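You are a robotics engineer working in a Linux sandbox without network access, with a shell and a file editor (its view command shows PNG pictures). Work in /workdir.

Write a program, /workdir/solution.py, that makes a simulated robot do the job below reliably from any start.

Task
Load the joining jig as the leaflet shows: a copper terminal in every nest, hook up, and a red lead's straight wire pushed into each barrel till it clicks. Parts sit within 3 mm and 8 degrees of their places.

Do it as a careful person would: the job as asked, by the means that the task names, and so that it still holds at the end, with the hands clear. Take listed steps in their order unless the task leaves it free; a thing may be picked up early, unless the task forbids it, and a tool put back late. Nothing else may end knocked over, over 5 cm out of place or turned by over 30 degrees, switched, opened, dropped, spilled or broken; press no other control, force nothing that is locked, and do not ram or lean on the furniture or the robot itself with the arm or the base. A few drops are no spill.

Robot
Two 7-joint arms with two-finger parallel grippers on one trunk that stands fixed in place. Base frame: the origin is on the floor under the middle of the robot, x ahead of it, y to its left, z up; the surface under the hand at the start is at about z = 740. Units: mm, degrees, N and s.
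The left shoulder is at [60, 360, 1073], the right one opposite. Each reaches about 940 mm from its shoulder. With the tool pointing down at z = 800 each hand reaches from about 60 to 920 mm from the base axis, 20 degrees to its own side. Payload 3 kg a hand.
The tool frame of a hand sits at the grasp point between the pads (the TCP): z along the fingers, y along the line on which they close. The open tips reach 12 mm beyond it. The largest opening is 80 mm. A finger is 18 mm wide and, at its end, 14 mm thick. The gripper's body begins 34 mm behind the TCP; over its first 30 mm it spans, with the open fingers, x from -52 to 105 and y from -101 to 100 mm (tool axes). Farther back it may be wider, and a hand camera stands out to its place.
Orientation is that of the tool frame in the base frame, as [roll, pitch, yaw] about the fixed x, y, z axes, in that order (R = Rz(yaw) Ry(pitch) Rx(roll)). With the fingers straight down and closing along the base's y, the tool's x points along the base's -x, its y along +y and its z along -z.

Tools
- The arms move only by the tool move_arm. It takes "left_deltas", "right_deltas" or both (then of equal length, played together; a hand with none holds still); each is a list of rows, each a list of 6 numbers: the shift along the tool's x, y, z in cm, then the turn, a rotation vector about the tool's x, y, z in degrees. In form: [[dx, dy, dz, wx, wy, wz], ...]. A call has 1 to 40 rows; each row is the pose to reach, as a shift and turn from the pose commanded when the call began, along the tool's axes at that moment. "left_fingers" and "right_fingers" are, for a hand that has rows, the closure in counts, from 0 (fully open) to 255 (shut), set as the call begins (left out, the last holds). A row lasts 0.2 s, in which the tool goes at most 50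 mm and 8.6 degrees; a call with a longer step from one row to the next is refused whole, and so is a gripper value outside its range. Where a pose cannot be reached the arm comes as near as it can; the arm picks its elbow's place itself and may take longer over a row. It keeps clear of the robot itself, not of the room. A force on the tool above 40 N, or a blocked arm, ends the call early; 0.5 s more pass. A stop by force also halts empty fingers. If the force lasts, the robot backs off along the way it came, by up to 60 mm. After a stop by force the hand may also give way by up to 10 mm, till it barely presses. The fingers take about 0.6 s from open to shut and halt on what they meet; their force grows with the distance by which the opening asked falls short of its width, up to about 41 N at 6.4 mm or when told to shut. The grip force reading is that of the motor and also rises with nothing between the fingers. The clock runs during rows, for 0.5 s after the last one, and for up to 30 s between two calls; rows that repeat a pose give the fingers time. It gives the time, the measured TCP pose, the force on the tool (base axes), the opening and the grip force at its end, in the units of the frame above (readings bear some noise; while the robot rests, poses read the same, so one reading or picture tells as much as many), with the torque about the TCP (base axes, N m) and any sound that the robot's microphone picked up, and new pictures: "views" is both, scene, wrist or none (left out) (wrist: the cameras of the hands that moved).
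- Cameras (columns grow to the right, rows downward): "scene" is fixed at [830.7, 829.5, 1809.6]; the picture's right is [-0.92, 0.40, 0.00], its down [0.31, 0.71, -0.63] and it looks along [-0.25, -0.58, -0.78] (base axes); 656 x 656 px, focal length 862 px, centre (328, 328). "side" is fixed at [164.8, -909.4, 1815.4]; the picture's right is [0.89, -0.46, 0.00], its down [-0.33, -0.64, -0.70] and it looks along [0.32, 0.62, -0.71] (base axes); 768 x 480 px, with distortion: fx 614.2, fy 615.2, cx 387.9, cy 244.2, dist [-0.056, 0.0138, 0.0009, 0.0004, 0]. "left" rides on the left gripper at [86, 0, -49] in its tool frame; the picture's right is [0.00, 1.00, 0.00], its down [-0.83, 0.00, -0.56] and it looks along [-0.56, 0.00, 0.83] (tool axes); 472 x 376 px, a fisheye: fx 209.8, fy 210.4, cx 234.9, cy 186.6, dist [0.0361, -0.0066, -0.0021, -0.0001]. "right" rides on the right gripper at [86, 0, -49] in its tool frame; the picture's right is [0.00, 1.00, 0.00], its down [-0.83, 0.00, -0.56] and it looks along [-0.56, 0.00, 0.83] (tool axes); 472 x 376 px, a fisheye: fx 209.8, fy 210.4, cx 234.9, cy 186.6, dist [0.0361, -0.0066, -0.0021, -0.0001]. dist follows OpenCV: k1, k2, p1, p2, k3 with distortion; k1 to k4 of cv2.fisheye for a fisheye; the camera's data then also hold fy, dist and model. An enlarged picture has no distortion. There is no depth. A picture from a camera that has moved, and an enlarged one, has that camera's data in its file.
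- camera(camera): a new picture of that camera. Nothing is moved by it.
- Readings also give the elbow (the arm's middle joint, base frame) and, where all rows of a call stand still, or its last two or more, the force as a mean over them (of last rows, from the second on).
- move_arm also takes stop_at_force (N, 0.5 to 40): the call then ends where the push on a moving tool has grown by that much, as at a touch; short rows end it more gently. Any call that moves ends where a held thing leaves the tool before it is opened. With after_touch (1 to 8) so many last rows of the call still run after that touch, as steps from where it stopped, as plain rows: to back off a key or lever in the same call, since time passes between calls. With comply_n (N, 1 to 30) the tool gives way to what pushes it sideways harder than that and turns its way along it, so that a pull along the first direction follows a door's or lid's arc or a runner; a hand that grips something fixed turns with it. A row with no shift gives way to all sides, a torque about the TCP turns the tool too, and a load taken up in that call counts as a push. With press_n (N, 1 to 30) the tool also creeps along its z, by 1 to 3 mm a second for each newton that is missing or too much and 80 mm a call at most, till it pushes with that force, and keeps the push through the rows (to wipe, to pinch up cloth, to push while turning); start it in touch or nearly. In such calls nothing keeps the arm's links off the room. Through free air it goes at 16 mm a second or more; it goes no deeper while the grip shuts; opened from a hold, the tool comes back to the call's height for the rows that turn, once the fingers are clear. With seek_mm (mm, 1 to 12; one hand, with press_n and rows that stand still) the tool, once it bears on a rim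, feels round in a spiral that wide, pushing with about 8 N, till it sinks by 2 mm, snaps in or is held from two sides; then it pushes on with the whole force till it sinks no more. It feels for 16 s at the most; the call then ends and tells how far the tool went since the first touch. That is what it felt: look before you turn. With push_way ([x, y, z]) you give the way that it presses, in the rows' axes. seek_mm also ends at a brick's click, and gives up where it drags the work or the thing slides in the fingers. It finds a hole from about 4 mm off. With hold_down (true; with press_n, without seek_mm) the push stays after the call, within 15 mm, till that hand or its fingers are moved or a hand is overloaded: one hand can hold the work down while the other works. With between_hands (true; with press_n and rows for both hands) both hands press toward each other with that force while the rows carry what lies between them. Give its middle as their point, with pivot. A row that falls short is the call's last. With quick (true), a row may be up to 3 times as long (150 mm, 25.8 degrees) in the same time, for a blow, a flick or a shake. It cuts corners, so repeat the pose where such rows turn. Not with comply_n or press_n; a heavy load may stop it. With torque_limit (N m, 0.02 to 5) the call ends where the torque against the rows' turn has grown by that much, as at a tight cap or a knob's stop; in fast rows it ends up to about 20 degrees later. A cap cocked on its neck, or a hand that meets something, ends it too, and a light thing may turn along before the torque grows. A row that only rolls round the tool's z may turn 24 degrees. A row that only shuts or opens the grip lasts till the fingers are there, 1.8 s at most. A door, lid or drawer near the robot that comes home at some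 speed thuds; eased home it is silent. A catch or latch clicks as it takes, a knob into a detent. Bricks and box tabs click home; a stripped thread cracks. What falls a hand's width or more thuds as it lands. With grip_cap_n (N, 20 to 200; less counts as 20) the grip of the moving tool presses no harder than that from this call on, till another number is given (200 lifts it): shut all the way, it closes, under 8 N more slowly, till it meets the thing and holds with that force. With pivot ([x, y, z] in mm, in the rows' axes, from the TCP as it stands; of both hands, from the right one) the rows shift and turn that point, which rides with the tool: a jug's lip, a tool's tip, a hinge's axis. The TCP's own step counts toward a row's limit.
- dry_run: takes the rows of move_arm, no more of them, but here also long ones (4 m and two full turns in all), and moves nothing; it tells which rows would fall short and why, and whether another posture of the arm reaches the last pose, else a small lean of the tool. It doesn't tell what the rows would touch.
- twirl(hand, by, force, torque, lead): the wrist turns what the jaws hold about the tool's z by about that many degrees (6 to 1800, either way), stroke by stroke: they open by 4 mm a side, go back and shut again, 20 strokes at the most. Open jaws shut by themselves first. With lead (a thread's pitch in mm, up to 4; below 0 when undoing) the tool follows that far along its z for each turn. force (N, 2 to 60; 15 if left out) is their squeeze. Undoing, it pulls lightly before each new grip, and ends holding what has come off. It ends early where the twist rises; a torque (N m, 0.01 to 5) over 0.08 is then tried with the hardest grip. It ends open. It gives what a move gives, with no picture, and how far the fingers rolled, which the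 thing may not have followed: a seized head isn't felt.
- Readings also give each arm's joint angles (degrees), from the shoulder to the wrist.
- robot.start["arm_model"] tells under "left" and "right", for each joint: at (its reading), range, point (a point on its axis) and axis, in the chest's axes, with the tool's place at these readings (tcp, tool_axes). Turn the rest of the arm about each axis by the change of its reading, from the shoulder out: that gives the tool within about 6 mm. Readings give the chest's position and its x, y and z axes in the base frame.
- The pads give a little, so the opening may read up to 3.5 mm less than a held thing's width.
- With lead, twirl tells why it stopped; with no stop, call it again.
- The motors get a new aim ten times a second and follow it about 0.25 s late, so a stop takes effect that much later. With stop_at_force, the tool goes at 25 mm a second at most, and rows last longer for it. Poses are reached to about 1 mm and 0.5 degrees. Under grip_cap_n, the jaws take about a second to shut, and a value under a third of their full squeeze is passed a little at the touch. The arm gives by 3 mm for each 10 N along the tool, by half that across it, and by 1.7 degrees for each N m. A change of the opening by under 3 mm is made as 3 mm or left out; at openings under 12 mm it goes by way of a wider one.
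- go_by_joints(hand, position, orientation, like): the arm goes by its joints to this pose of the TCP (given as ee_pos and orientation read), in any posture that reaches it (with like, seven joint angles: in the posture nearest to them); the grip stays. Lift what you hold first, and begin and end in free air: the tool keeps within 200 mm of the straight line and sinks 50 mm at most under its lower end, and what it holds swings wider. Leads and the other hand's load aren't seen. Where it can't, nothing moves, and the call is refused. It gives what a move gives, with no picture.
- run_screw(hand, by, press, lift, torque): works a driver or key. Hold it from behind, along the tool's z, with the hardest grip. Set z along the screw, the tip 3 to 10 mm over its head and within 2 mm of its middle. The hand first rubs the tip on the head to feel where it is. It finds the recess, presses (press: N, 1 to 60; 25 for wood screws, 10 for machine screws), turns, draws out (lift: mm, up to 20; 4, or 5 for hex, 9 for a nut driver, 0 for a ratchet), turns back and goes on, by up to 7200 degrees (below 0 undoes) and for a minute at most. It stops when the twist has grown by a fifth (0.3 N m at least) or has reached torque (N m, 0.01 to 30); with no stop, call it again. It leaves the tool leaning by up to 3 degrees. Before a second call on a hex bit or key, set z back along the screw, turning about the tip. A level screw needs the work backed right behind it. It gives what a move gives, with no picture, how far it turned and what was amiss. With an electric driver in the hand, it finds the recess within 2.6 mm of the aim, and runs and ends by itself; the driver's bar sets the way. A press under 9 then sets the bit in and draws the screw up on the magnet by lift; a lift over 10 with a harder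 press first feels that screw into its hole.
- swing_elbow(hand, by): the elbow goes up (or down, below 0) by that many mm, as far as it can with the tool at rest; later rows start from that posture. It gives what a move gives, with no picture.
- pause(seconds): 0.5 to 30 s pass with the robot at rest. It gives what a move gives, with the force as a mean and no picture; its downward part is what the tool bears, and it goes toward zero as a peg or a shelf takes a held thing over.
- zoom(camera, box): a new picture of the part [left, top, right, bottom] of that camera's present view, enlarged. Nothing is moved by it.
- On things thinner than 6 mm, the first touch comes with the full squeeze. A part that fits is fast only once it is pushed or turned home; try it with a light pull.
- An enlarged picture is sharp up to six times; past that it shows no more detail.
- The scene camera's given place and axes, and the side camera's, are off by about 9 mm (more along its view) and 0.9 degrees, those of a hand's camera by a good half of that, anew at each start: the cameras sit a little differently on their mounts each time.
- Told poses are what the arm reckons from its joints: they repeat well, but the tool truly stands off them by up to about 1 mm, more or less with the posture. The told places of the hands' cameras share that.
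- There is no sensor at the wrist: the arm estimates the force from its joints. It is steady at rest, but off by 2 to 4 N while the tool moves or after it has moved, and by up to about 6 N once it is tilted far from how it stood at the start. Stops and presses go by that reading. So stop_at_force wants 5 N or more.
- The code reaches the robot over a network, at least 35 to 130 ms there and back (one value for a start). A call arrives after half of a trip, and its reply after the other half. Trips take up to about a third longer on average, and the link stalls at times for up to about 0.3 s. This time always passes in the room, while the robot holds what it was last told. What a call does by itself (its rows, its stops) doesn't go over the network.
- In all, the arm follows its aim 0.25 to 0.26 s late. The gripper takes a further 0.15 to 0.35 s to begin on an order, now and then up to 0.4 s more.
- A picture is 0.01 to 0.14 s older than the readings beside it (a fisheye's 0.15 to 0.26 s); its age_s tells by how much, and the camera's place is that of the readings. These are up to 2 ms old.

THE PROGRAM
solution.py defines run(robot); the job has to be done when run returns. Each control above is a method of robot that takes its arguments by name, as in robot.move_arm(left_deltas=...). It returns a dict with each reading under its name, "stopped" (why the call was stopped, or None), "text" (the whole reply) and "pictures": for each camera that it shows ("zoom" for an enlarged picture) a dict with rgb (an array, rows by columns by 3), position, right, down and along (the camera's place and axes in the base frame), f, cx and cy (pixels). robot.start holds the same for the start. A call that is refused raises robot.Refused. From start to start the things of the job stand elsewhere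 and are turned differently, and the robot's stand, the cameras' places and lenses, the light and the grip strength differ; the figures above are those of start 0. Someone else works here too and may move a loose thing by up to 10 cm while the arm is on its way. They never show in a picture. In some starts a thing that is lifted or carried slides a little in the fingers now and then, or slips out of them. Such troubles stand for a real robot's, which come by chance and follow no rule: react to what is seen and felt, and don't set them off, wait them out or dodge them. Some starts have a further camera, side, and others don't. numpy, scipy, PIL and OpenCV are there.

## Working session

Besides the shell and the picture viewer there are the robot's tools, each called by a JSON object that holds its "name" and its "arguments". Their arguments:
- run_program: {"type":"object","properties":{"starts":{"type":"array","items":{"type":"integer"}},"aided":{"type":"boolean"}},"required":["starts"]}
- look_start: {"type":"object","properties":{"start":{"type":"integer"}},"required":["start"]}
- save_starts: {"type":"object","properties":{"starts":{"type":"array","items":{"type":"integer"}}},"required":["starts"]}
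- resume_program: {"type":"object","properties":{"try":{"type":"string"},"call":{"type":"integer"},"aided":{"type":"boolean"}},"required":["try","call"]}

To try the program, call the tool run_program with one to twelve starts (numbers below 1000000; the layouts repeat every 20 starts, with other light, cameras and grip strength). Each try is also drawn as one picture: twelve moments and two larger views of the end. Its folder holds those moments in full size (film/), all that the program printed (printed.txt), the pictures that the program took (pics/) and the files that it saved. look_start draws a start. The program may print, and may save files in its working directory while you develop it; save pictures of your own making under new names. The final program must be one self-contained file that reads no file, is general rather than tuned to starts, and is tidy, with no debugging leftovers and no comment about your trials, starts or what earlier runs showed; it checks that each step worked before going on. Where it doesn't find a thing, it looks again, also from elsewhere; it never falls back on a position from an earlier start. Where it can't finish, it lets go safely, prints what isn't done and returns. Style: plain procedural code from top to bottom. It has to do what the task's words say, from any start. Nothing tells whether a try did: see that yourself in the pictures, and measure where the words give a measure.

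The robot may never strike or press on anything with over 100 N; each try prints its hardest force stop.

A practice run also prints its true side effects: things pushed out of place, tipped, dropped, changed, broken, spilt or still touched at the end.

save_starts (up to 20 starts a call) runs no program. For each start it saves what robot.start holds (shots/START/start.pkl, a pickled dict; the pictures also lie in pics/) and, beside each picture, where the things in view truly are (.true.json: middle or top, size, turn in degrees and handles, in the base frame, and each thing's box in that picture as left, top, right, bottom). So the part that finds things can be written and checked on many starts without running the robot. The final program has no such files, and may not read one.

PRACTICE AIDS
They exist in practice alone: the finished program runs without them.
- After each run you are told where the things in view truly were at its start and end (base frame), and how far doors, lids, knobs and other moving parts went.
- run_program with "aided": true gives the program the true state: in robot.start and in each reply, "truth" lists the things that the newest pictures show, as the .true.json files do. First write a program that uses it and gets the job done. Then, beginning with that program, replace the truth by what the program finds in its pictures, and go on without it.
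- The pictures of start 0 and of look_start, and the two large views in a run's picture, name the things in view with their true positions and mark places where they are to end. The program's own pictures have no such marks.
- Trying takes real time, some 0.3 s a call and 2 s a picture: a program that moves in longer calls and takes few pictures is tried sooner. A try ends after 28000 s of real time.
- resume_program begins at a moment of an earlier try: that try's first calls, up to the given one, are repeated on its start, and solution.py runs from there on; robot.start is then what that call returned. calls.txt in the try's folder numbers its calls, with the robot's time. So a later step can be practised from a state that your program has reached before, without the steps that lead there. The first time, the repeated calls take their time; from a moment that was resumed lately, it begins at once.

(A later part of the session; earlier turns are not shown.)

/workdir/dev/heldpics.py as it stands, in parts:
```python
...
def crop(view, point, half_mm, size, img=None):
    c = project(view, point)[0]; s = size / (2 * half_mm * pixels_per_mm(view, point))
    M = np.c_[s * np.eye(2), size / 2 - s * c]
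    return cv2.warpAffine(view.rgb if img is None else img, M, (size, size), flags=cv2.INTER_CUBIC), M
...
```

{"name": "run_program", "arguments": {"starts": [128,130,131,132,133,134,135,136,137,138,139,140]}}

```text
start 128: the program ran to its end; ended at 447 s after 353 calls; force stops 0; side effects: none; picture: runs/028_start128/film.png
truly, at the start (base frame, mm): large copper terminal middle [483.0, 138.0, 747.0], turned -85.0 degrees; large copper terminal middle [431.0, 203.0, 747.0], turned -97.0 degrees; large copper terminal middle [516.0, 263.0, 747.0], turned -99.0 degrees; large copper terminal middle [648.0, 240.0, 747.0], turned -109.0 degrees; large copper terminal middle [542.0, 329.0, 747.0], turned -106.0 degrees; large copper terminal middle [628.0, 356.0, 747.0], turned -84.0 degrees; large copper terminal middle [723.0, 160.0, 747.0], turned -92.0 degrees; large copper terminal middle [772.0, 274.0, 747.0], turned -76.0 degrees; large copper terminal middle [801.0, 326.0, 747.0], turned -94.0 degrees; thick red lead middle [481.0, -265.0, 746.0], turned -123.0 degrees; thick red lead middle [420.0, -337.0, 746.0], turned -83.0 degrees; thick red lead middle [503.0, -386.0, 746.0], turned -106.0 degrees; thick red lead middle [693.0, -202.0, 746.0], turned -116.0 degrees; thick red lead middle [642.0, -341.0, 746.0], turned -114.0 degrees; thick red lead middle [634.0, -405.0, 746.0], turned -95.0 degrees; thick red lead middle [702.0, -276.0, 746.0], turned -85.0 degrees
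truly, at the end (base frame, mm): large copper terminal middle [604.0, -180.0, 759.0], turned -90.0 degrees; large copper terminal middle [604.0, -140.0, 759.0], turned -90.0 degrees; large copper terminal middle [604.0, -100.0, 759.0], turned -90.0 degrees; large copper terminal middle [604.0, -59.0, 759.0], turned -90.0 degrees; large copper terminal middle [604.0, -19.0, 759.0], turned -90.0 degrees; large copper terminal middle [604.0, 61.0, 759.0], turned -90.0 degrees; large copper terminal middle [604.0, 21.0, 759.0], turned -90.0 degrees; large copper terminal middle [604.0, 101.0, 759.0], turned -90.0 degrees; large copper terminal middle [604.0, 140.0, 759.0], turned -90.0 degrees; thick red lead middle [565.0, -182.0, 757.0], turned -90.0 degrees; thick red lead middle [565.0, -142.0, 757.0], turned -90.0 degrees; thick red lead middle [565.0, -61.0, 757.0], turned -90.0 degrees; thick red lead middle [565.0, -102.0, 757.0], turned -90.0 degrees; thick red lead middle [565.0, 18.0, 757.0], turned -90.0 degrees; thick red lead middle [565.0, 58.0, 757.0], turned -90.0 degrees; thick red lead middle [565.0, -22.0, 757.0], turned -90.0 degrees
Every terminal is seated.
Every lead is seated.

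start 130: the program ran to its end; ended at 614 s after 446 calls; force stops 0; side effects: none; picture: runs/028_start130/film.png
truly, at the start (base frame, mm): large copper terminal middle [583.0, 15.0, 747.0], turned -83.0 degrees; large copper terminal middle [781.0, 70.0, 747.0], turned -98.0 degrees; large copper terminal middle [578.0, 250.0, 747.0], turned -94.0 degrees; large copper terminal middle [647.0, 153.0, 747.0], turned -77.0 degrees; large copper terminal middle [748.0, 179.0, 747.0], turned -74.0 degrees; large copper terminal middle [732.0, 242.0, 747.0], turned -128.0 degrees; large copper terminal middle [817.0, 131.0, 747.0], turned -123.0 degrees; large copper terminal middle [897.0, 188.0, 747.0], turned -60.0 degrees; large copper terminal middle [854.0, 281.0, 747.0], turned -143.0 degrees; thick red lead middle [536.0, -275.0, 746.0], turned -123.0 degrees; thick red lead middle [591.0, -447.0, 746.0], turned -100.0 degrees; thick red lead middle [599.0, -361.0, 746.0], turned -84.0 degrees; thick red lead middle [831.0, -296.0, 746.0], turned -136.0 degrees; thick red lead middle [679.0, -398.0, 746.0], turned -117.0 degrees; thick red lead middle [692.0, -453.0, 746.0], turned -77.0 degrees; thick red lead middle [769.0, -370.0, 746.0], turned -92.0 degrees
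truly, at the end (base frame, mm): large copper terminal middle [704.0, -160.0, 759.0], turned -90.0 degrees; large copper terminal middle [704.0, -280.0, 759.0], turned -90.0 degrees; large copper terminal middle [704.0, -39.0, 759.0], turned -90.0 degrees; large copper terminal middle [704.0, -79.0, 759.0], turned -90.0 degrees; large copper terminal middle [704.0, 1.0, 759.0], turned -90.0 degrees; large copper terminal middle [704.0, 41.0, 759.0], turned -90.0 degrees; large copper terminal middle [704.0, -119.0, 759.0], turned -90.0 degrees; large copper terminal middle [704.0, -200.0, 759.0], turned -90.0 degrees; large copper terminal middle [704.0, -240.0, 759.0], turned -90.0 degrees; thick red lead middle [665.0, -282.0, 757.0], turned -90.0 degrees; thick red lead middle [665.0, -202.0, 757.0], turned -90.0 degrees; thick red lead middle [665.0, -242.0, 757.0], turned -90.0 degrees; thick red lead middle [665.0, -121.0, 757.0], turned -90.0 degrees; thick red lead middle [665.0, -162.0, 757.0], turned -90.0 degrees; thick red lead middle [665.0, -41.0, 757.0], turned -90.0 degrees; thick red lead middle [665.0, -81.0, 757.0], turned -90.0 degrees
Trouble: the part slipped out of the fingers.
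Trouble: the part slipped out of the fingers.
Every terminal is seated.
Every lead is seated.

start 131: the program ran to its end; ended at 538 s after 410 calls; force stops 0; side effects: none; picture: runs/028_start131/film.png
truly, at the start (base frame, mm): large copper terminal middle [591.0, 304.0, 747.0], turned -92.0 degrees; large copper terminal middle [659.0, 261.0, 747.0], turned -107.0 degrees; large copper terminal middle [557.0, 432.0, 747.0], turned -78.0 degrees; large copper terminal middle [743.0, 280.0, 747.0], turned -94.0 degrees; large copper terminal middle [627.0, 371.0, 747.0], turned -135.0 degrees; large copper terminal middle [711.0, 346.0, 747.0], turned -107.0 degrees; large copper terminal middle [786.0, 243.0, 747.0], turned -87.0 degrees; large copper terminal middle [892.0, 294.0, 747.0], turned -94.0 degrees; large copper terminal middle [904.0, 352.0, 747.0], turned -146.0 degrees; thick red lead middle [509.0, -169.0, 746.0], turned -93.0 degrees; thick red lead middle [643.0, -284.0, 746.0], turned -96.0 degrees; thick red lead middle [505.0, -253.0, 746.0], turned -106.0 degrees; thick red lead middle [604.0, -213.0, 746.0], turned -139.0 degrees; thick red lead middle [742.0, -242.0, 746.0], turned -127.0 degrees; thick red lead middle [641.0, -376.0, 746.0], turned -59.0 degrees; thick red lead middle [803.0, -166.0, 746.0], turned -103.0 degrees
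truly, at the end (base frame, mm): large copper terminal middle [704.0, -10.0, 759.0], turned -90.0 degrees; large copper terminal middle [704.0, -50.0, 759.0], turned -90.0 degrees; large copper terminal middle [704.0, 70.0, 759.0], turned -90.0 degrees; large copper terminal middle [704.0, 110.0, 759.0], turned -90.0 degrees; large copper terminal middle [704.0, 30.0, 759.0], turned -90.0 degrees; large copper terminal middle [704.0, 190.0, 759.0], turned -90.0 degrees; large copper terminal middle [704.0, 150.0, 759.0], turned -90.0 degrees; large copper terminal middle [704.0, -130.0, 759.0], turned -90.0 degrees; large copper terminal middle [704.0, -90.0, 759.0], turned -90.0 degrees; thick red lead middle [665.0, -92.0, 757.0], turned -90.0 degrees; thick red lead middle [665.0, -12.0, 757.0], turned -90.0 degrees; thick red lead middle [665.0, -52.0, 757.0], turned -90.0 degrees; thick red lead middle [665.0, 188.0, 757.0], turned -90.0 degrees; thick red lead middle [665.0, 28.0, 757.0], turned -90.0 degrees; thick red lead middle [665.0, 148.0, 757.0], turned -90.0 degrees; thick red lead middle [665.0, 68.0, 757.0], turned -90.0 degrees
Every terminal is seated.
Every lead is seated.

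start 132: the program ran to its end; ended at 476 s after 368 calls; force stops 0; side effects: none; picture: runs/028_start132/film.png
truly, at the start (base frame, mm): large copper terminal middle [437.0, 128.0, 747.0], turned -118.0 degrees; large copper terminal middle [443.0, 252.0, 747.0], turned -85.0 degrees; large copper terminal middle [429.0, 193.0, 747.0], turned -57.0 degrees; large copper terminal middle [531.0, 188.0, 747.0], turned -98.0 degrees; large copper terminal middle [639.0, 174.0, 747.0], turned -131.0 degrees; large copper terminal middle [641.0, 231.0, 747.0], turned -79.0 degrees; large copper terminal middle [716.0, 175.0, 747.0], turned -80.0 degrees; large copper terminal middle [580.0, 225.0, 747.0], turned -75.0 degrees; large copper terminal middle [820.0, 238.0, 747.0], turned -108.0 degrees; thick red lead middle [431.0, -245.0, 746.0], turned -62.0 degrees; thick red lead middle [543.0, -318.0, 746.0], turned -84.0 degrees; thick red lead middle [469.0, -397.0, 746.0], turned -68.0 degrees; thick red lead middle [707.0, -245.0, 746.0], turned -112.0 degrees; thick red lead middle [563.0, -392.0, 746.0], turned -70.0 degrees; thick red lead middle [642.0, -438.0, 746.0], turned -66.0 degrees; thick red lead middle [808.0, -288.0, 746.0], turned -63.0 degrees
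truly, at the end (base frame, mm): large copper terminal middle [604.0, -190.0, 759.0], turned -90.0 degrees; large copper terminal middle [604.0, -110.0, 759.0], turned -90.0 degrees; large copper terminal middle [604.0, -150.0, 759.0], turned -90.0 degrees; large copper terminal middle [604.0, -70.0, 759.0], turned -90.0 degrees; large copper terminal middle [604.0, 50.0, 759.0], turned -90.0 degrees; large copper terminal middle [604.0, 10.0, 759.0], turned -90.0 degrees; large copper terminal middle [604.0, 90.0, 759.0], turned -90.0 degrees; large copper terminal middle [604.0, -30.0, 759.0], turned -90.0 degrees; large copper terminal middle [604.0, -229.0, 759.0], turned -90.0 degrees; thick red lead middle [565.0, -232.0, 757.0], turned -90.0 degrees; thick red lead middle [565.0, -192.0, 757.0], turned -90.0 degrees; thick red lead middle [565.0, -152.0, 757.0], turned -90.0 degrees; thick red lead middle [565.0, -111.0, 757.0], turned -90.0 degrees; thick red lead middle [565.0, -72.0, 757.0], turned -90.0 degrees; thick red lead middle [565.0, 8.0, 757.0], turned -90.0 degrees; thick red lead middle [565.0, 48.0, 757.0], turned -90.0 degrees
Every terminal is seated.
Every lead is seated.

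start 133: the program ran to its end; ended at 489 s after 381 calls; force stops 0; side effects: none; picture: runs/028_start133/film.png
truly, at the start (base frame, mm): large copper terminal middle [545.0, 287.0, 747.0], turned -112.0 degrees; large copper terminal middle [573.0, 367.0, 747.0], turned -87.0 degrees; large copper terminal middle [599.0, 434.0, 747.0], turned -64.0 degrees; large copper terminal middle [613.0, 264.0, 747.0], turned -95.0 degrees; large copper terminal middle [660.0, 350.0, 747.0], turned -114.0 degrees; large copper terminal middle [591.0, 323.0, 747.0], turned -83.0 degrees; large copper terminal middle [784.0, 280.0, 747.0], turned -94.0 degrees; large copper terminal middle [675.0, 416.0, 747.0], turned -48.0 degrees; large copper terminal middle [744.0, 411.0, 747.0], turned -76.0 degrees; thick red lead middle [558.0, -204.0, 746.0], turned -84.0 degrees; thick red lead middle [562.0, -302.0, 746.0], turned -102.0 degrees; thick red lead middle [646.0, -388.0, 746.0], turned -55.0 degrees; thick red lead middle [811.0, -184.0, 746.0], turned -82.0 degrees; thick red lead middle [659.0, -260.0, 746.0], turned -118.0 degrees; thick red lead middle [670.0, -309.0, 746.0], turned -90.0 degrees; thick red lead middle [807.0, -229.0, 746.0], turned -97.0 degrees
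truly, at the end (base frame, mm): large copper terminal middle [654.0, -130.0, 759.0], turned -90.0 degrees; large copper terminal middle [654.0, -10.0, 759.0], turned -90.0 degrees; large copper terminal middle [654.0, 70.0, 759.0], turned -90.0 degrees; large copper terminal middle [654.0, -90.0, 759.0], turned -90.0 degrees; large copper terminal middle [654.0, 31.0, 759.0], turned -90.0 degrees; large copper terminal middle [654.0, -50.0, 759.0], turned -90.0 degrees; large copper terminal middle [654.0, 110.0, 759.0], turned -90.0 degrees; large copper terminal middle [654.0, 150.0, 759.0], turned -90.0 degrees; large copper terminal middle [654.0, 190.0, 759.0], turned -90.0 degrees; thick red lead middle [615.0, -92.0, 757.0], turned -90.0 degrees; thick red lead middle [615.0, -52.0, 757.0], turned -90.0 degrees; thick red lead middle [615.0, 188.0, 757.0], turned -90.0 degrees; thick red lead middle [615.0, 108.0, 757.0], turned -90.0 degrees; thick red lead middle [615.0, -12.0, 757.0], turned -90.0 degrees; thick red lead middle [615.0, 28.0, 757.0], turned -90.0 degrees; thick red lead middle [615.0, 149.0, 757.0], turned -90.0 degrees
Every terminal is seated.
Every lead is seated.

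start 134: the program ran to its end; ended at 477 s after 358 calls; force stops 0; side effects: none; picture: runs/028_start134/film.png
truly, at the start (base frame, mm): large copper terminal middle [472.0, 160.0, 747.0], turned -95.0 degrees; large copper terminal middle [513.0, 238.0, 747.0], turned -118.0 degrees; large copper terminal middle [500.0, 317.0, 747.0], turned -78.0 degrees; large copper terminal middle [624.0, 231.0, 747.0], turned -92.0 degrees; large copper terminal middle [596.0, 304.0, 747.0], turned -125.0 degrees; large copper terminal middle [547.0, 377.0, 747.0], turned -117.0 degrees; large copper terminal middle [729.0, 212.0, 747.0], turned -127.0 degrees; large copper terminal middle [793.0, 284.0, 747.0], turned -109.0 degrees; large copper terminal middle [708.0, 254.0, 747.0], turned -82.0 degrees; thick red lead middle [434.0, -203.0, 746.0], turned -85.0 degrees; thick red lead middle [529.0, -303.0, 746.0], turned -101.0 degrees; thick red lead middle [435.0, -358.0, 746.0], turned -60.0 degrees; thick red lead middle [705.0, -238.0, 746.0], turned -77.0 degrees; thick red lead middle [533.0, -379.0, 746.0], turned -87.0 degrees; thick red lead middle [634.0, -312.0, 746.0], turned -78.0 degrees; thick red lead middle [723.0, -281.0, 746.0], turned -83.0 degrees
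truly, at the end (base frame, mm): large copper terminal middle [604.0, -180.0, 759.0], turned -90.0 degrees; large copper terminal middle [604.0, -140.0, 759.0], turned -90.0 degrees; large copper terminal middle [604.0, -100.0, 759.0], turned -90.0 degrees; large copper terminal middle [604.0, -60.0, 759.0], turned -90.0 degrees; large copper terminal middle [604.0, -20.0, 759.0], turned -90.0 degrees; large copper terminal middle [604.0, 100.0, 759.0], turned -90.0 degrees; large copper terminal middle [604.0, 60.0, 759.0], turned -90.0 degrees; large copper terminal middle [604.0, 140.0, 759.0], turned -90.0 degrees; large copper terminal middle [604.0, 20.0, 759.0], turned -90.0 degrees; thick red lead middle [565.0, -182.0, 757.0], turned -90.0 degrees; thick red lead middle [565.0, -142.0, 757.0], turned -90.0 degrees; thick red lead middle [565.0, -102.0, 757.0], turned -90.0 degrees; thick red lead middle [565.0, -22.0, 757.0], turned -90.0 degrees; thick red lead middle [565.0, -62.0, 757.0], turned -90.0 degrees; thick red lead middle [565.0, 18.0, 757.0], turned -90.0 degrees; thick red lead middle [565.0, 58.0, 757.0], turned -90.0 degrees
Every terminal is seated.
Every lead is seated.

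start 135: the program ran to its end; ended at 466 s after 363 calls; force stops 0; side effects: none; picture: runs/028_start135/film.png
truly, at the start (base frame, mm): large copper terminal middle [438.0, 124.0, 747.0], turned -87.0 degrees; large copper terminal middle [514.0, 212.0, 747.0], turned -139.0 degrees; large copper terminal middle [558.0, 344.0, 747.0], turned -92.0 degrees; large copper terminal middle [708.0, 127.0, 747.0], turned -91.0 degrees; large copper terminal middle [633.0, 174.0, 747.0], turned -91.0 degrees; large copper terminal middle [639.0, 275.0, 747.0], turned -102.0 degrees; large copper terminal middle [733.0, 197.0, 747.0], turned -69.0 degrees; large copper terminal middle [603.0, 238.0, 747.0], turned -73.0 degrees; large copper terminal middle [740.0, 313.0, 747.0], turned -80.0 degrees; thick red lead middle [463.0, -249.0, 746.0], turned -105.0 degrees; thick red lead middle [431.0, -336.0, 746.0], turned -77.0 degrees; thick red lead middle [477.0, -391.0, 746.0], turned -97.0 degrees; thick red lead middle [717.0, -239.0, 746.0], turned -97.0 degrees; thick red lead middle [565.0, -385.0, 746.0], turned -118.0 degrees; thick red lead middle [615.0, -334.0, 746.0], turned -98.0 degrees; thick red lead middle [717.0, -323.0, 746.0], turned -101.0 degrees
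truly, at the end (base frame, mm): large copper terminal middle [604.0, -230.0, 759.0], turned -89.0 degrees; large copper terminal middle [604.0, -190.0, 759.0], turned -89.0 degrees; large copper terminal middle [604.0, 10.0, 759.0], turned -90.0 degrees; large copper terminal middle [604.0, -70.0, 759.0], turned -90.0 degrees; large copper terminal middle [604.0, -150.0, 759.0], turned -89.0 degrees; large copper terminal middle [604.0, -30.0, 759.0], turned -89.0 degrees; large copper terminal middle [604.0, 50.0, 759.0], turned -90.0 degrees; large copper terminal middle [604.0, -110.0, 759.0], turned -90.0 degrees; large copper terminal middle [604.0, 91.0, 759.0], turned -90.0 degrees; thick red lead middle [565.0, -232.0, 757.0], turned -89.0 degrees; thick red lead middle [565.0, -192.0, 757.0], turned -89.0 degrees; thick red lead middle [565.0, -152.0, 757.0], turned -89.0 degrees; thick red lead middle [565.0, -72.0, 757.0], turned -90.0 degrees; thick red lead middle [565.0, -32.0, 757.0], turned -89.0 degrees; thick red lead middle [565.0, -112.0, 757.0], turned -90.0 degrees; thick red lead middle [565.0, 8.0, 757.0], turned -90.0 degrees
Every terminal is seated.
Every lead is seated.

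start 136: the program ran to its end; ended at 476 s after 362 calls; force stops 0; side effects: none; picture: runs/028_start136/film.png
truly, at the start (base frame, mm): large copper terminal middle [511.0, 233.0, 747.0], turned -100.0 degrees; large copper terminal middle [589.0, 213.0, 747.0], turned -113.0 degrees; large copper terminal middle [595.0, 352.0, 747.0], turned -37.0 degrees; large copper terminal middle [686.0, 243.0, 747.0], turned -121.0 degrees; large copper terminal middle [690.0, 294.0, 747.0], turned -120.0 degrees; large copper terminal middle [556.0, 279.0, 747.0], turned -92.0 degrees; large copper terminal middle [824.0, 145.0, 747.0], turned -90.0 degrees; large copper terminal middle [823.0, 286.0, 747.0], turned -47.0 degrees; large copper terminal middle [628.0, 414.0, 747.0], turned -134.0 degrees; thick red lead middle [478.0, -271.0, 746.0], turned -87.0 degrees; thick red lead middle [599.0, -325.0, 746.0], turned -87.0 degrees; thick red lead middle [475.0, -415.0, 746.0], turned -80.0 degrees; thick red lead middle [682.0, -272.0, 746.0], turned -76.0 degrees; thick red lead middle [786.0, -241.0, 746.0], turned -84.0 degrees; thick red lead middle [620.0, -385.0, 746.0], turned -101.0 degrees; thick red lead middle [762.0, -200.0, 746.0], turned -92.0 degrees
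truly, at the end (base frame, mm): large copper terminal middle [654.0, -140.0, 759.0], turned -90.0 degrees; large copper terminal middle [654.0, -180.0, 759.0], turned -90.0 degrees; large copper terminal middle [654.0, 20.0, 759.0], turned -90.0 degrees; large copper terminal middle [654.0, -20.0, 759.0], turned -90.0 degrees; large copper terminal middle [654.0, 60.0, 759.0], turned -90.0 degrees; large copper terminal middle [654.0, -60.0, 759.0], turned -90.0 degrees; large copper terminal middle [654.0, -100.0, 759.0], turned -90.0 degrees; large copper terminal middle [653.0, 140.0, 759.0], turned -90.0 degrees; large copper terminal middle [654.0, 100.0, 759.0], turned -90.0 degrees; thick red lead middle [615.0, -182.0, 757.0], turned -90.0 degrees; thick red lead middle [615.0, -142.0, 757.0], turned -90.0 degrees; thick red lead middle [615.0, -102.0, 757.0], turned -90.0 degrees; thick red lead middle [615.0, -62.0, 757.0], turned -90.0 degrees; thick red lead middle [615.0, 58.0, 757.0], turned -90.0 degrees; thick red lead middle [615.0, 18.0, 757.0], turned -90.0 degrees; thick red lead middle [615.0, -22.0, 757.0], turned -90.0 degrees
Every terminal is seated.
Every lead is seated.

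start 137: the program ran to its end; ended at 486 s after 377 calls; force stops 0; side effects: none; picture: runs/028_start137/film.png
truly, at the start (base frame, mm): large copper terminal middle [449.0, 192.0, 747.0], turned -61.0 degrees; large copper terminal middle [547.0, 296.0, 747.0], turned -132.0 degrees; large copper terminal middle [501.0, 349.0, 747.0], turned -49.0 degrees; large copper terminal middle [688.0, 171.0, 747.0], turned -105.0 degrees; large copper terminal middle [577.0, 228.0, 747.0], turned -77.0 degrees; large copper terminal middle [589.0, 342.0, 747.0], turned -87.0 degrees; large copper terminal middle [658.0, 228.0, 747.0], turned -120.0 degrees; large copper terminal middle [778.0, 167.0, 747.0], turned -71.0 degrees; large copper terminal middle [780.0, 228.0, 747.0], turned -87.0 degrees; thick red lead middle [476.0, -229.0, 746.0], turned -89.0 degrees; thick red lead middle [478.0, -289.0, 746.0], turned -75.0 degrees; thick red lead middle [506.0, -376.0, 746.0], turned -67.0 degrees; thick red lead middle [611.0, -277.0, 746.0], turned -93.0 degrees; thick red lead middle [588.0, -328.0, 746.0], turned -108.0 degrees; thick red lead middle [589.0, -434.0, 746.0], turned -69.0 degrees; thick red lead middle [811.0, -177.0, 746.0], turned -107.0 degrees
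truly, at the end (base frame, mm): large copper terminal middle [604.0, -180.0, 759.0], turned -90.0 degrees; large copper terminal middle [604.0, -100.0, 759.0], turned -90.0 degrees; large copper terminal middle [604.0, -20.0, 759.0], turned -90.0 degrees; large copper terminal middle [604.0, -60.0, 759.0], turned -90.0 degrees; large copper terminal middle [604.0, -140.0, 759.0], turned -90.0 degrees; large copper terminal middle [604.0, 60.0, 759.0], turned -90.0 degrees; large copper terminal middle [604.0, 20.0, 759.0], turned -90.0 degrees; large copper terminal middle [604.0, 100.0, 759.0], turned -90.0 degrees; large copper terminal middle [604.0, 140.0, 759.0], turned -90.0 degrees; thick red lead middle [565.0, -142.0, 757.0], turned -90.0 degrees; thick red lead middle [565.0, -102.0, 757.0], turned -90.0 degrees; thick red lead middle [565.0, 18.0, 757.0], turned -90.0 degrees; thick red lead middle [565.0, -62.0, 757.0], turned -90.0 degrees; thick red lead middle [565.0, 58.0, 757.0], turned -90.0 degrees; thick red lead middle [565.0, 98.0, 757.0], turned -90.0 degrees; thick red lead middle [565.0, -182.0, 757.0], turned -90.0 degrees
Every terminal is seated.
Every lead is seated.

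start 138: the program ran to its end; ended at 536 s after 399 calls; force stops 0; side effects: none; picture: runs/028_start138/film.png
truly, at the start (base frame, mm): large copper terminal middle [555.0, 135.0, 747.0], turned -93.0 degrees; large copper terminal middle [593.0, 201.0, 747.0], turned -108.0 degrees; large copper terminal middle [498.0, 216.0, 747.0], turned -72.0 degrees; large copper terminal middle [657.0, 127.0, 747.0], turned -103.0 degrees; large copper terminal middle [663.0, 179.0, 747.0], turned -135.0 degrees; large copper terminal middle [664.0, 274.0, 747.0], turned -90.0 degrees; large copper terminal middle [797.0, 92.0, 747.0], turned -82.0 degrees; large copper terminal middle [857.0, 194.0, 747.0], turned -74.0 degrees; large copper terminal middle [877.0, 117.0, 747.0], turned -80.0 degrees; thick red lead middle [493.0, -246.0, 746.0], turned -88.0 degrees; thick red lead middle [585.0, -439.0, 746.0], turned -88.0 degrees; thick red lead middle [483.0, -413.0, 746.0], turned -106.0 degrees; thick red lead middle [594.0, -386.0, 746.0], turned -76.0 degrees; thick red lead middle [758.0, -310.0, 746.0], turned -129.0 degrees; thick red lead middle [617.0, -503.0, 746.0], turned -94.0 degrees; thick red lead middle [720.0, -373.0, 746.0], turned -66.0 degrees
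truly, at the end (base frame, mm): large copper terminal middle [654.0, -200.0, 759.0], turned -90.0 degrees; large copper terminal middle [654.0, -80.0, 759.0], turned -90.0 degrees; large copper terminal middle [654.0, -120.0, 759.0], turned -90.0 degrees; large copper terminal middle [654.0, 0.0, 759.0], turned -90.0 degrees; large copper terminal middle [654.0, -40.0, 759.0], turned -90.0 degrees; large copper terminal middle [654.0, 40.0, 759.0], turned -90.0 degrees; large copper terminal middle [654.0, -160.0, 759.0], turned -90.0 degrees; large copper terminal middle [654.0, -240.0, 759.0], turned -90.0 degrees; large copper terminal middle [654.0, -280.0, 759.0], turned -90.0 degrees; thick red lead middle [615.0, -282.0, 757.0], turned -90.0 degrees; thick red lead middle [615.0, -162.0, 757.0], turned -90.0 degrees; thick red lead middle [615.0, -242.0, 757.0], turned -90.0 degrees; thick red lead middle [615.0, -202.0, 757.0], turned -90.0 degrees; thick red lead middle [615.0, -122.0, 757.0], turned -90.0 degrees; thick red lead middle [615.0, -42.0, 757.0], turned -90.0 degrees; thick red lead middle [615.0, -82.0, 757.0], turned -90.0 degrees
Every terminal is seated.
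Every lead is seated.

start 139: the program ran to its end; ended at 471 s after 370 calls; force stops 0; side effects: none; picture: runs/028_start139/film.png
truly, at the start (base frame, mm): large copper terminal middle [525.0, 206.0, 747.0], turned -82.0 degrees; large copper terminal middle [490.0, 133.0, 747.0], turned -115.0 degrees; large copper terminal middle [571.0, 272.0, 747.0], turned -71.0 degrees; large copper terminal middle [601.0, 172.0, 747.0], turned -50.0 degrees; large copper terminal middle [637.0, 236.0, 747.0], turned -107.0 degrees; large copper terminal middle [647.0, 331.0, 747.0], turned -85.0 degrees; large copper terminal middle [728.0, 185.0, 747.0], turned -97.0 degrees; large copper terminal middle [820.0, 246.0, 747.0], turned -76.0 degrees; large copper terminal middle [822.0, 295.0, 747.0], turned -111.0 degrees; thick red lead middle [483.0, -204.0, 746.0], turned -69.0 degrees; thick red lead middle [490.0, -331.0, 746.0], turned -65.0 degrees; thick red lead middle [512.0, -451.0, 746.0], turned -82.0 degrees; thick red lead middle [585.0, -320.0, 746.0], turned -111.0 degrees; thick red lead middle [598.0, -403.0, 746.0], turned -108.0 degrees; thick red lead middle [691.0, -419.0, 746.0], turned -76.0 degrees; thick red lead middle [866.0, -314.0, 746.0], turned -64.0 degrees
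truly, at the end (base frame, mm): large copper terminal middle [654.0, -190.0, 759.0], turned -90.0 degrees; large copper terminal middle [654.0, -230.0, 759.0], turned -90.0 degrees; large copper terminal middle [654.0, -110.0, 759.0], turned -90.0 degrees; large copper terminal middle [654.0, -149.0, 759.0], turned -90.0 degrees; large copper terminal middle [654.0, -70.0, 759.0], turned -90.0 degrees; large copper terminal middle [654.0, 11.0, 759.0], turned -90.0 degrees; large copper terminal middle [654.0, -30.0, 759.0], turned -90.0 degrees; large copper terminal middle [654.0, 50.0, 759.0], turned -90.0 degrees; large copper terminal middle [654.0, 90.0, 759.0], turned -90.0 degrees; thick red lead middle [615.0, -192.0, 757.0], turned -90.0 degrees; thick red lead middle [615.0, -152.0, 757.0], turned -90.0 degrees; thick red lead middle [615.0, -72.0, 757.0], turned -90.0 degrees; thick red lead middle [615.0, -112.0, 757.0], turned -90.0 degrees; thick red lead middle [615.0, -32.0, 757.0], turned -90.0 degrees; thick red lead middle [615.0, 48.0, 757.0], turned -90.0 degrees; thick red lead middle [615.0, -232.0, 757.0], turned -90.0 degrees
Every terminal is seated.
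Every lead is seated.

start 140: the program ran to its end; ended at 469 s after 357 calls; force stops 0; side effects: none; picture: runs/028_start140/film.png
truly, at the start (base frame, mm): large copper terminal middle [430.0, 199.0, 747.0], turned -109.0 degrees; large copper terminal middle [498.0, 250.0, 747.0], turned -108.0 degrees; large copper terminal middle [534.0, 368.0, 747.0], turned -46.0 degrees; large copper terminal middle [572.0, 225.0, 747.0], turned -101.0 degrees; large copper terminal middle [539.0, 304.0, 747.0], turned -111.0 degrees; large copper terminal middle [649.0, 262.0, 747.0], turned -61.0 degrees; large copper terminal middle [787.0, 225.0, 747.0], turned -117.0 degrees; large copper terminal middle [780.0, 309.0, 747.0], turned -59.0 degrees; large copper terminal middle [686.0, 323.0, 747.0], turned -113.0 degrees; thick red lead middle [520.0, -284.0, 746.0], turned -94.0 degrees; thick red lead middle [517.0, -334.0, 746.0], turned -107.0 degrees; thick red lead middle [499.0, -412.0, 746.0], turned -88.0 degrees; thick red lead middle [693.0, -214.0, 746.0], turned -96.0 degrees; thick red lead middle [596.0, -278.0, 746.0], turned -137.0 degrees; thick red lead middle [599.0, -420.0, 746.0], turned -127.0 degrees; thick red lead middle [671.0, -276.0, 746.0], turned -70.0 degrees
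truly, at the end (base frame, mm): large copper terminal middle [604.0, -180.0, 759.0], turned -90.0 degrees; large copper terminal middle [604.0, -140.0, 759.0], turned -90.0 degrees; large copper terminal middle [604.0, 20.0, 759.0], turned -90.0 degrees; large copper terminal middle [604.0, -100.0, 759.0], turned -90.0 degrees; large copper terminal middle [604.0, -60.0, 759.0], turned -90.0 degrees; large copper terminal middle [604.0, -20.0, 759.0], turned -90.0 degrees; large copper terminal middle [604.0, 100.0, 759.0], turned -90.0 degrees; large copper terminal middle [604.0, 140.0, 759.0], turned -90.0 degrees; large copper terminal middle [604.0, 60.0, 759.0], turned -90.0 degrees; thick red lead middle [565.0, -182.0, 757.0], turned -90.0 degrees; thick red lead middle [565.0, -142.0, 757.0], turned -90.0 degrees; thick red lead middle [565.0, 18.0, 757.0], turned -90.0 degrees; thick red lead middle [565.0, -62.0, 757.0], turned -90.0 degrees; thick red lead middle [565.0, -102.0, 757.0], turned -90.0 degrees; thick red lead middle [565.0, 98.0, 757.0], turned -90.0 degrees; thick red lead middle [565.0, -22.0, 757.0], turned -90.0 degrees
Every terminal is seated.
Every lead is seated.
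```

```bash
cd /workdir && ls runs/028_start130 runs/028_start130/film && ls runs/028_start130/pics | tail -14 && head -5 runs/028_start130/calls.txt | cut -c1-250 && for s in 128 130 131 132 133 134 135 136 137 138 139 140; do echo $s $(grep -c -i -E "snap|click" runs/028_start$s/calls.txt); done
```

```text
runs/028_start130:
calls.txt
film
film.png
pics
printed.txt
solution.py

runs/028_start130/film:
00_0s.png
01_26s.png
02_54s.png
03_89s.png
04_117s.png
05_147s.png
06_184s.png
07_232s.png
08_292s.png
09_404s.png
10_503s.png
11_614s.png
479_zoom.json
479_zoom.png
481_zoom.json
481_zoom.png
483_zoom.json
483_zoom.png
485_zoom.json
485_zoom.png
487_zoom.json
487_zoom.png
489_zoom.json
489_zoom.png
491_zoom.json
491_zoom.png
1 1.8 s move_arm
2 3.9 s move_arm
3 4.0 s zoom
4 7.0 s move_arm
5 7.0 s zoom
128 0
130 0
131 0
132 0
133 0
134 0
135 0
136 0
137 0
138 0
139 0
140 0
```

View /workdir/runs/028_start130/film.png

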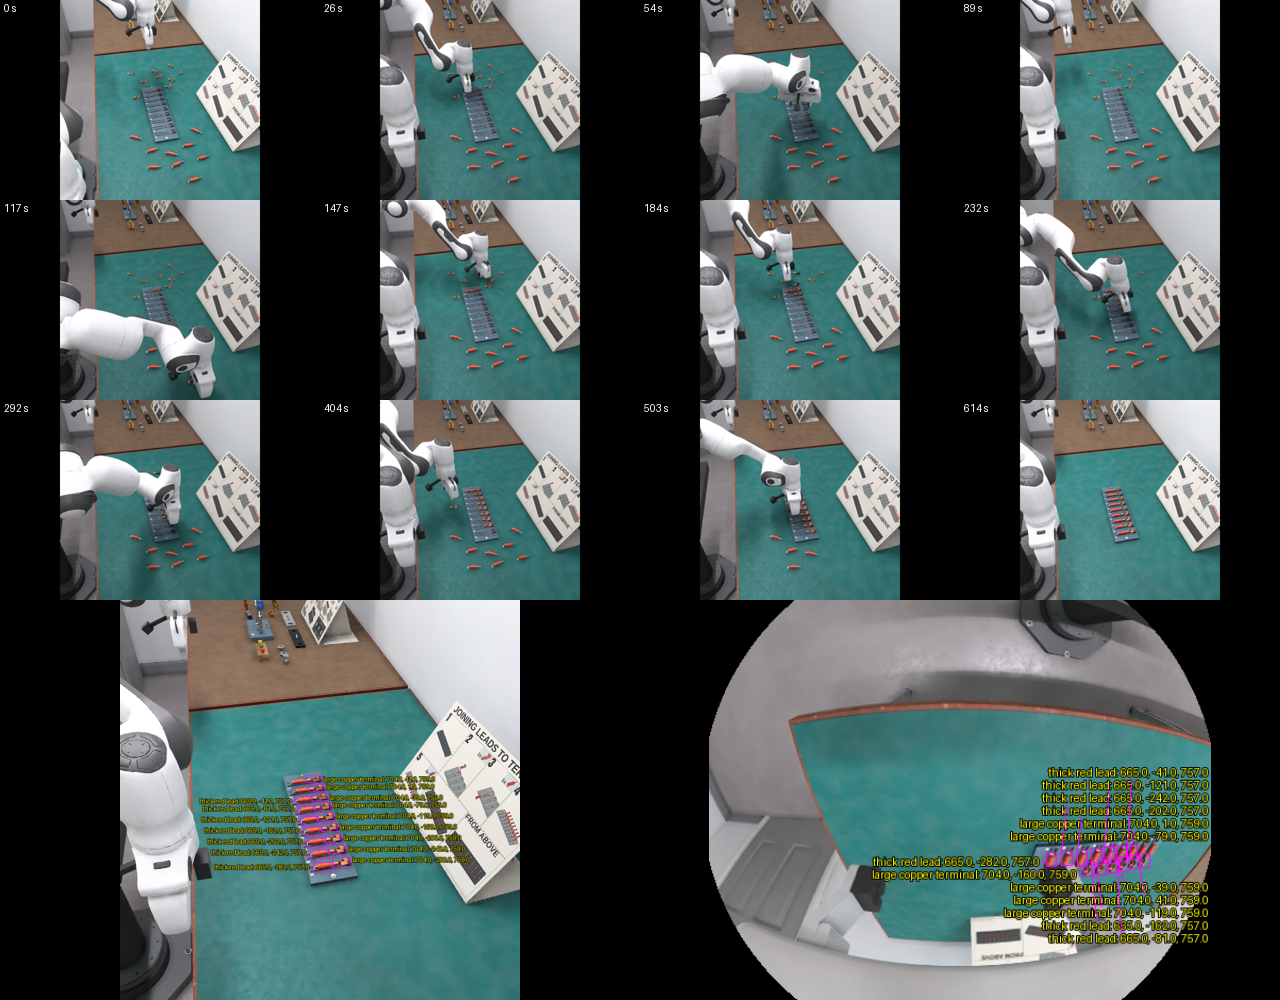

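```bash
cd /workdir && cat > dev/sheet.py <<'EOF'
import sys, glob, numpy as np
from PIL import Image, ImageDraw
run, starts, out = sys.argv[1], eval(sys.argv[2]), sys.argv[3]
W = 200
sheet = Image.new('RGB', (9 * W, len(starts) * W))
for r, s in enumerate(starts):
    fs = sorted(glob.glob(f'runs/{run}_start{s}/pics/*_zoom.png'), key=lambda f: int(f.split('/')[-1].split('_')[0]))[-9:]
    for c, f in enumerate(fs):
        im = Image.open(f).convert('RGB'); w, h = im.size
        im = im.crop((int(w*.1), int(h*.1), int(w*.9), int(h*.9))).resize((W, W), Image.LANCZOS)
        ImageDraw.Draw(im).text((2, 2), f'{s} st{9-c}', fill=(255, 255, 0))
        sheet.paste(im, (c * W, r * W))
sheet.save(out)
EOF
python3 dev/sheet.py 028 "[128,130,131,132,133,134]" v/s1.png; python3 dev/sheet.py 028 "[135,136,137,138,139,140]" v/s2.png
```

```text
(no output)
```

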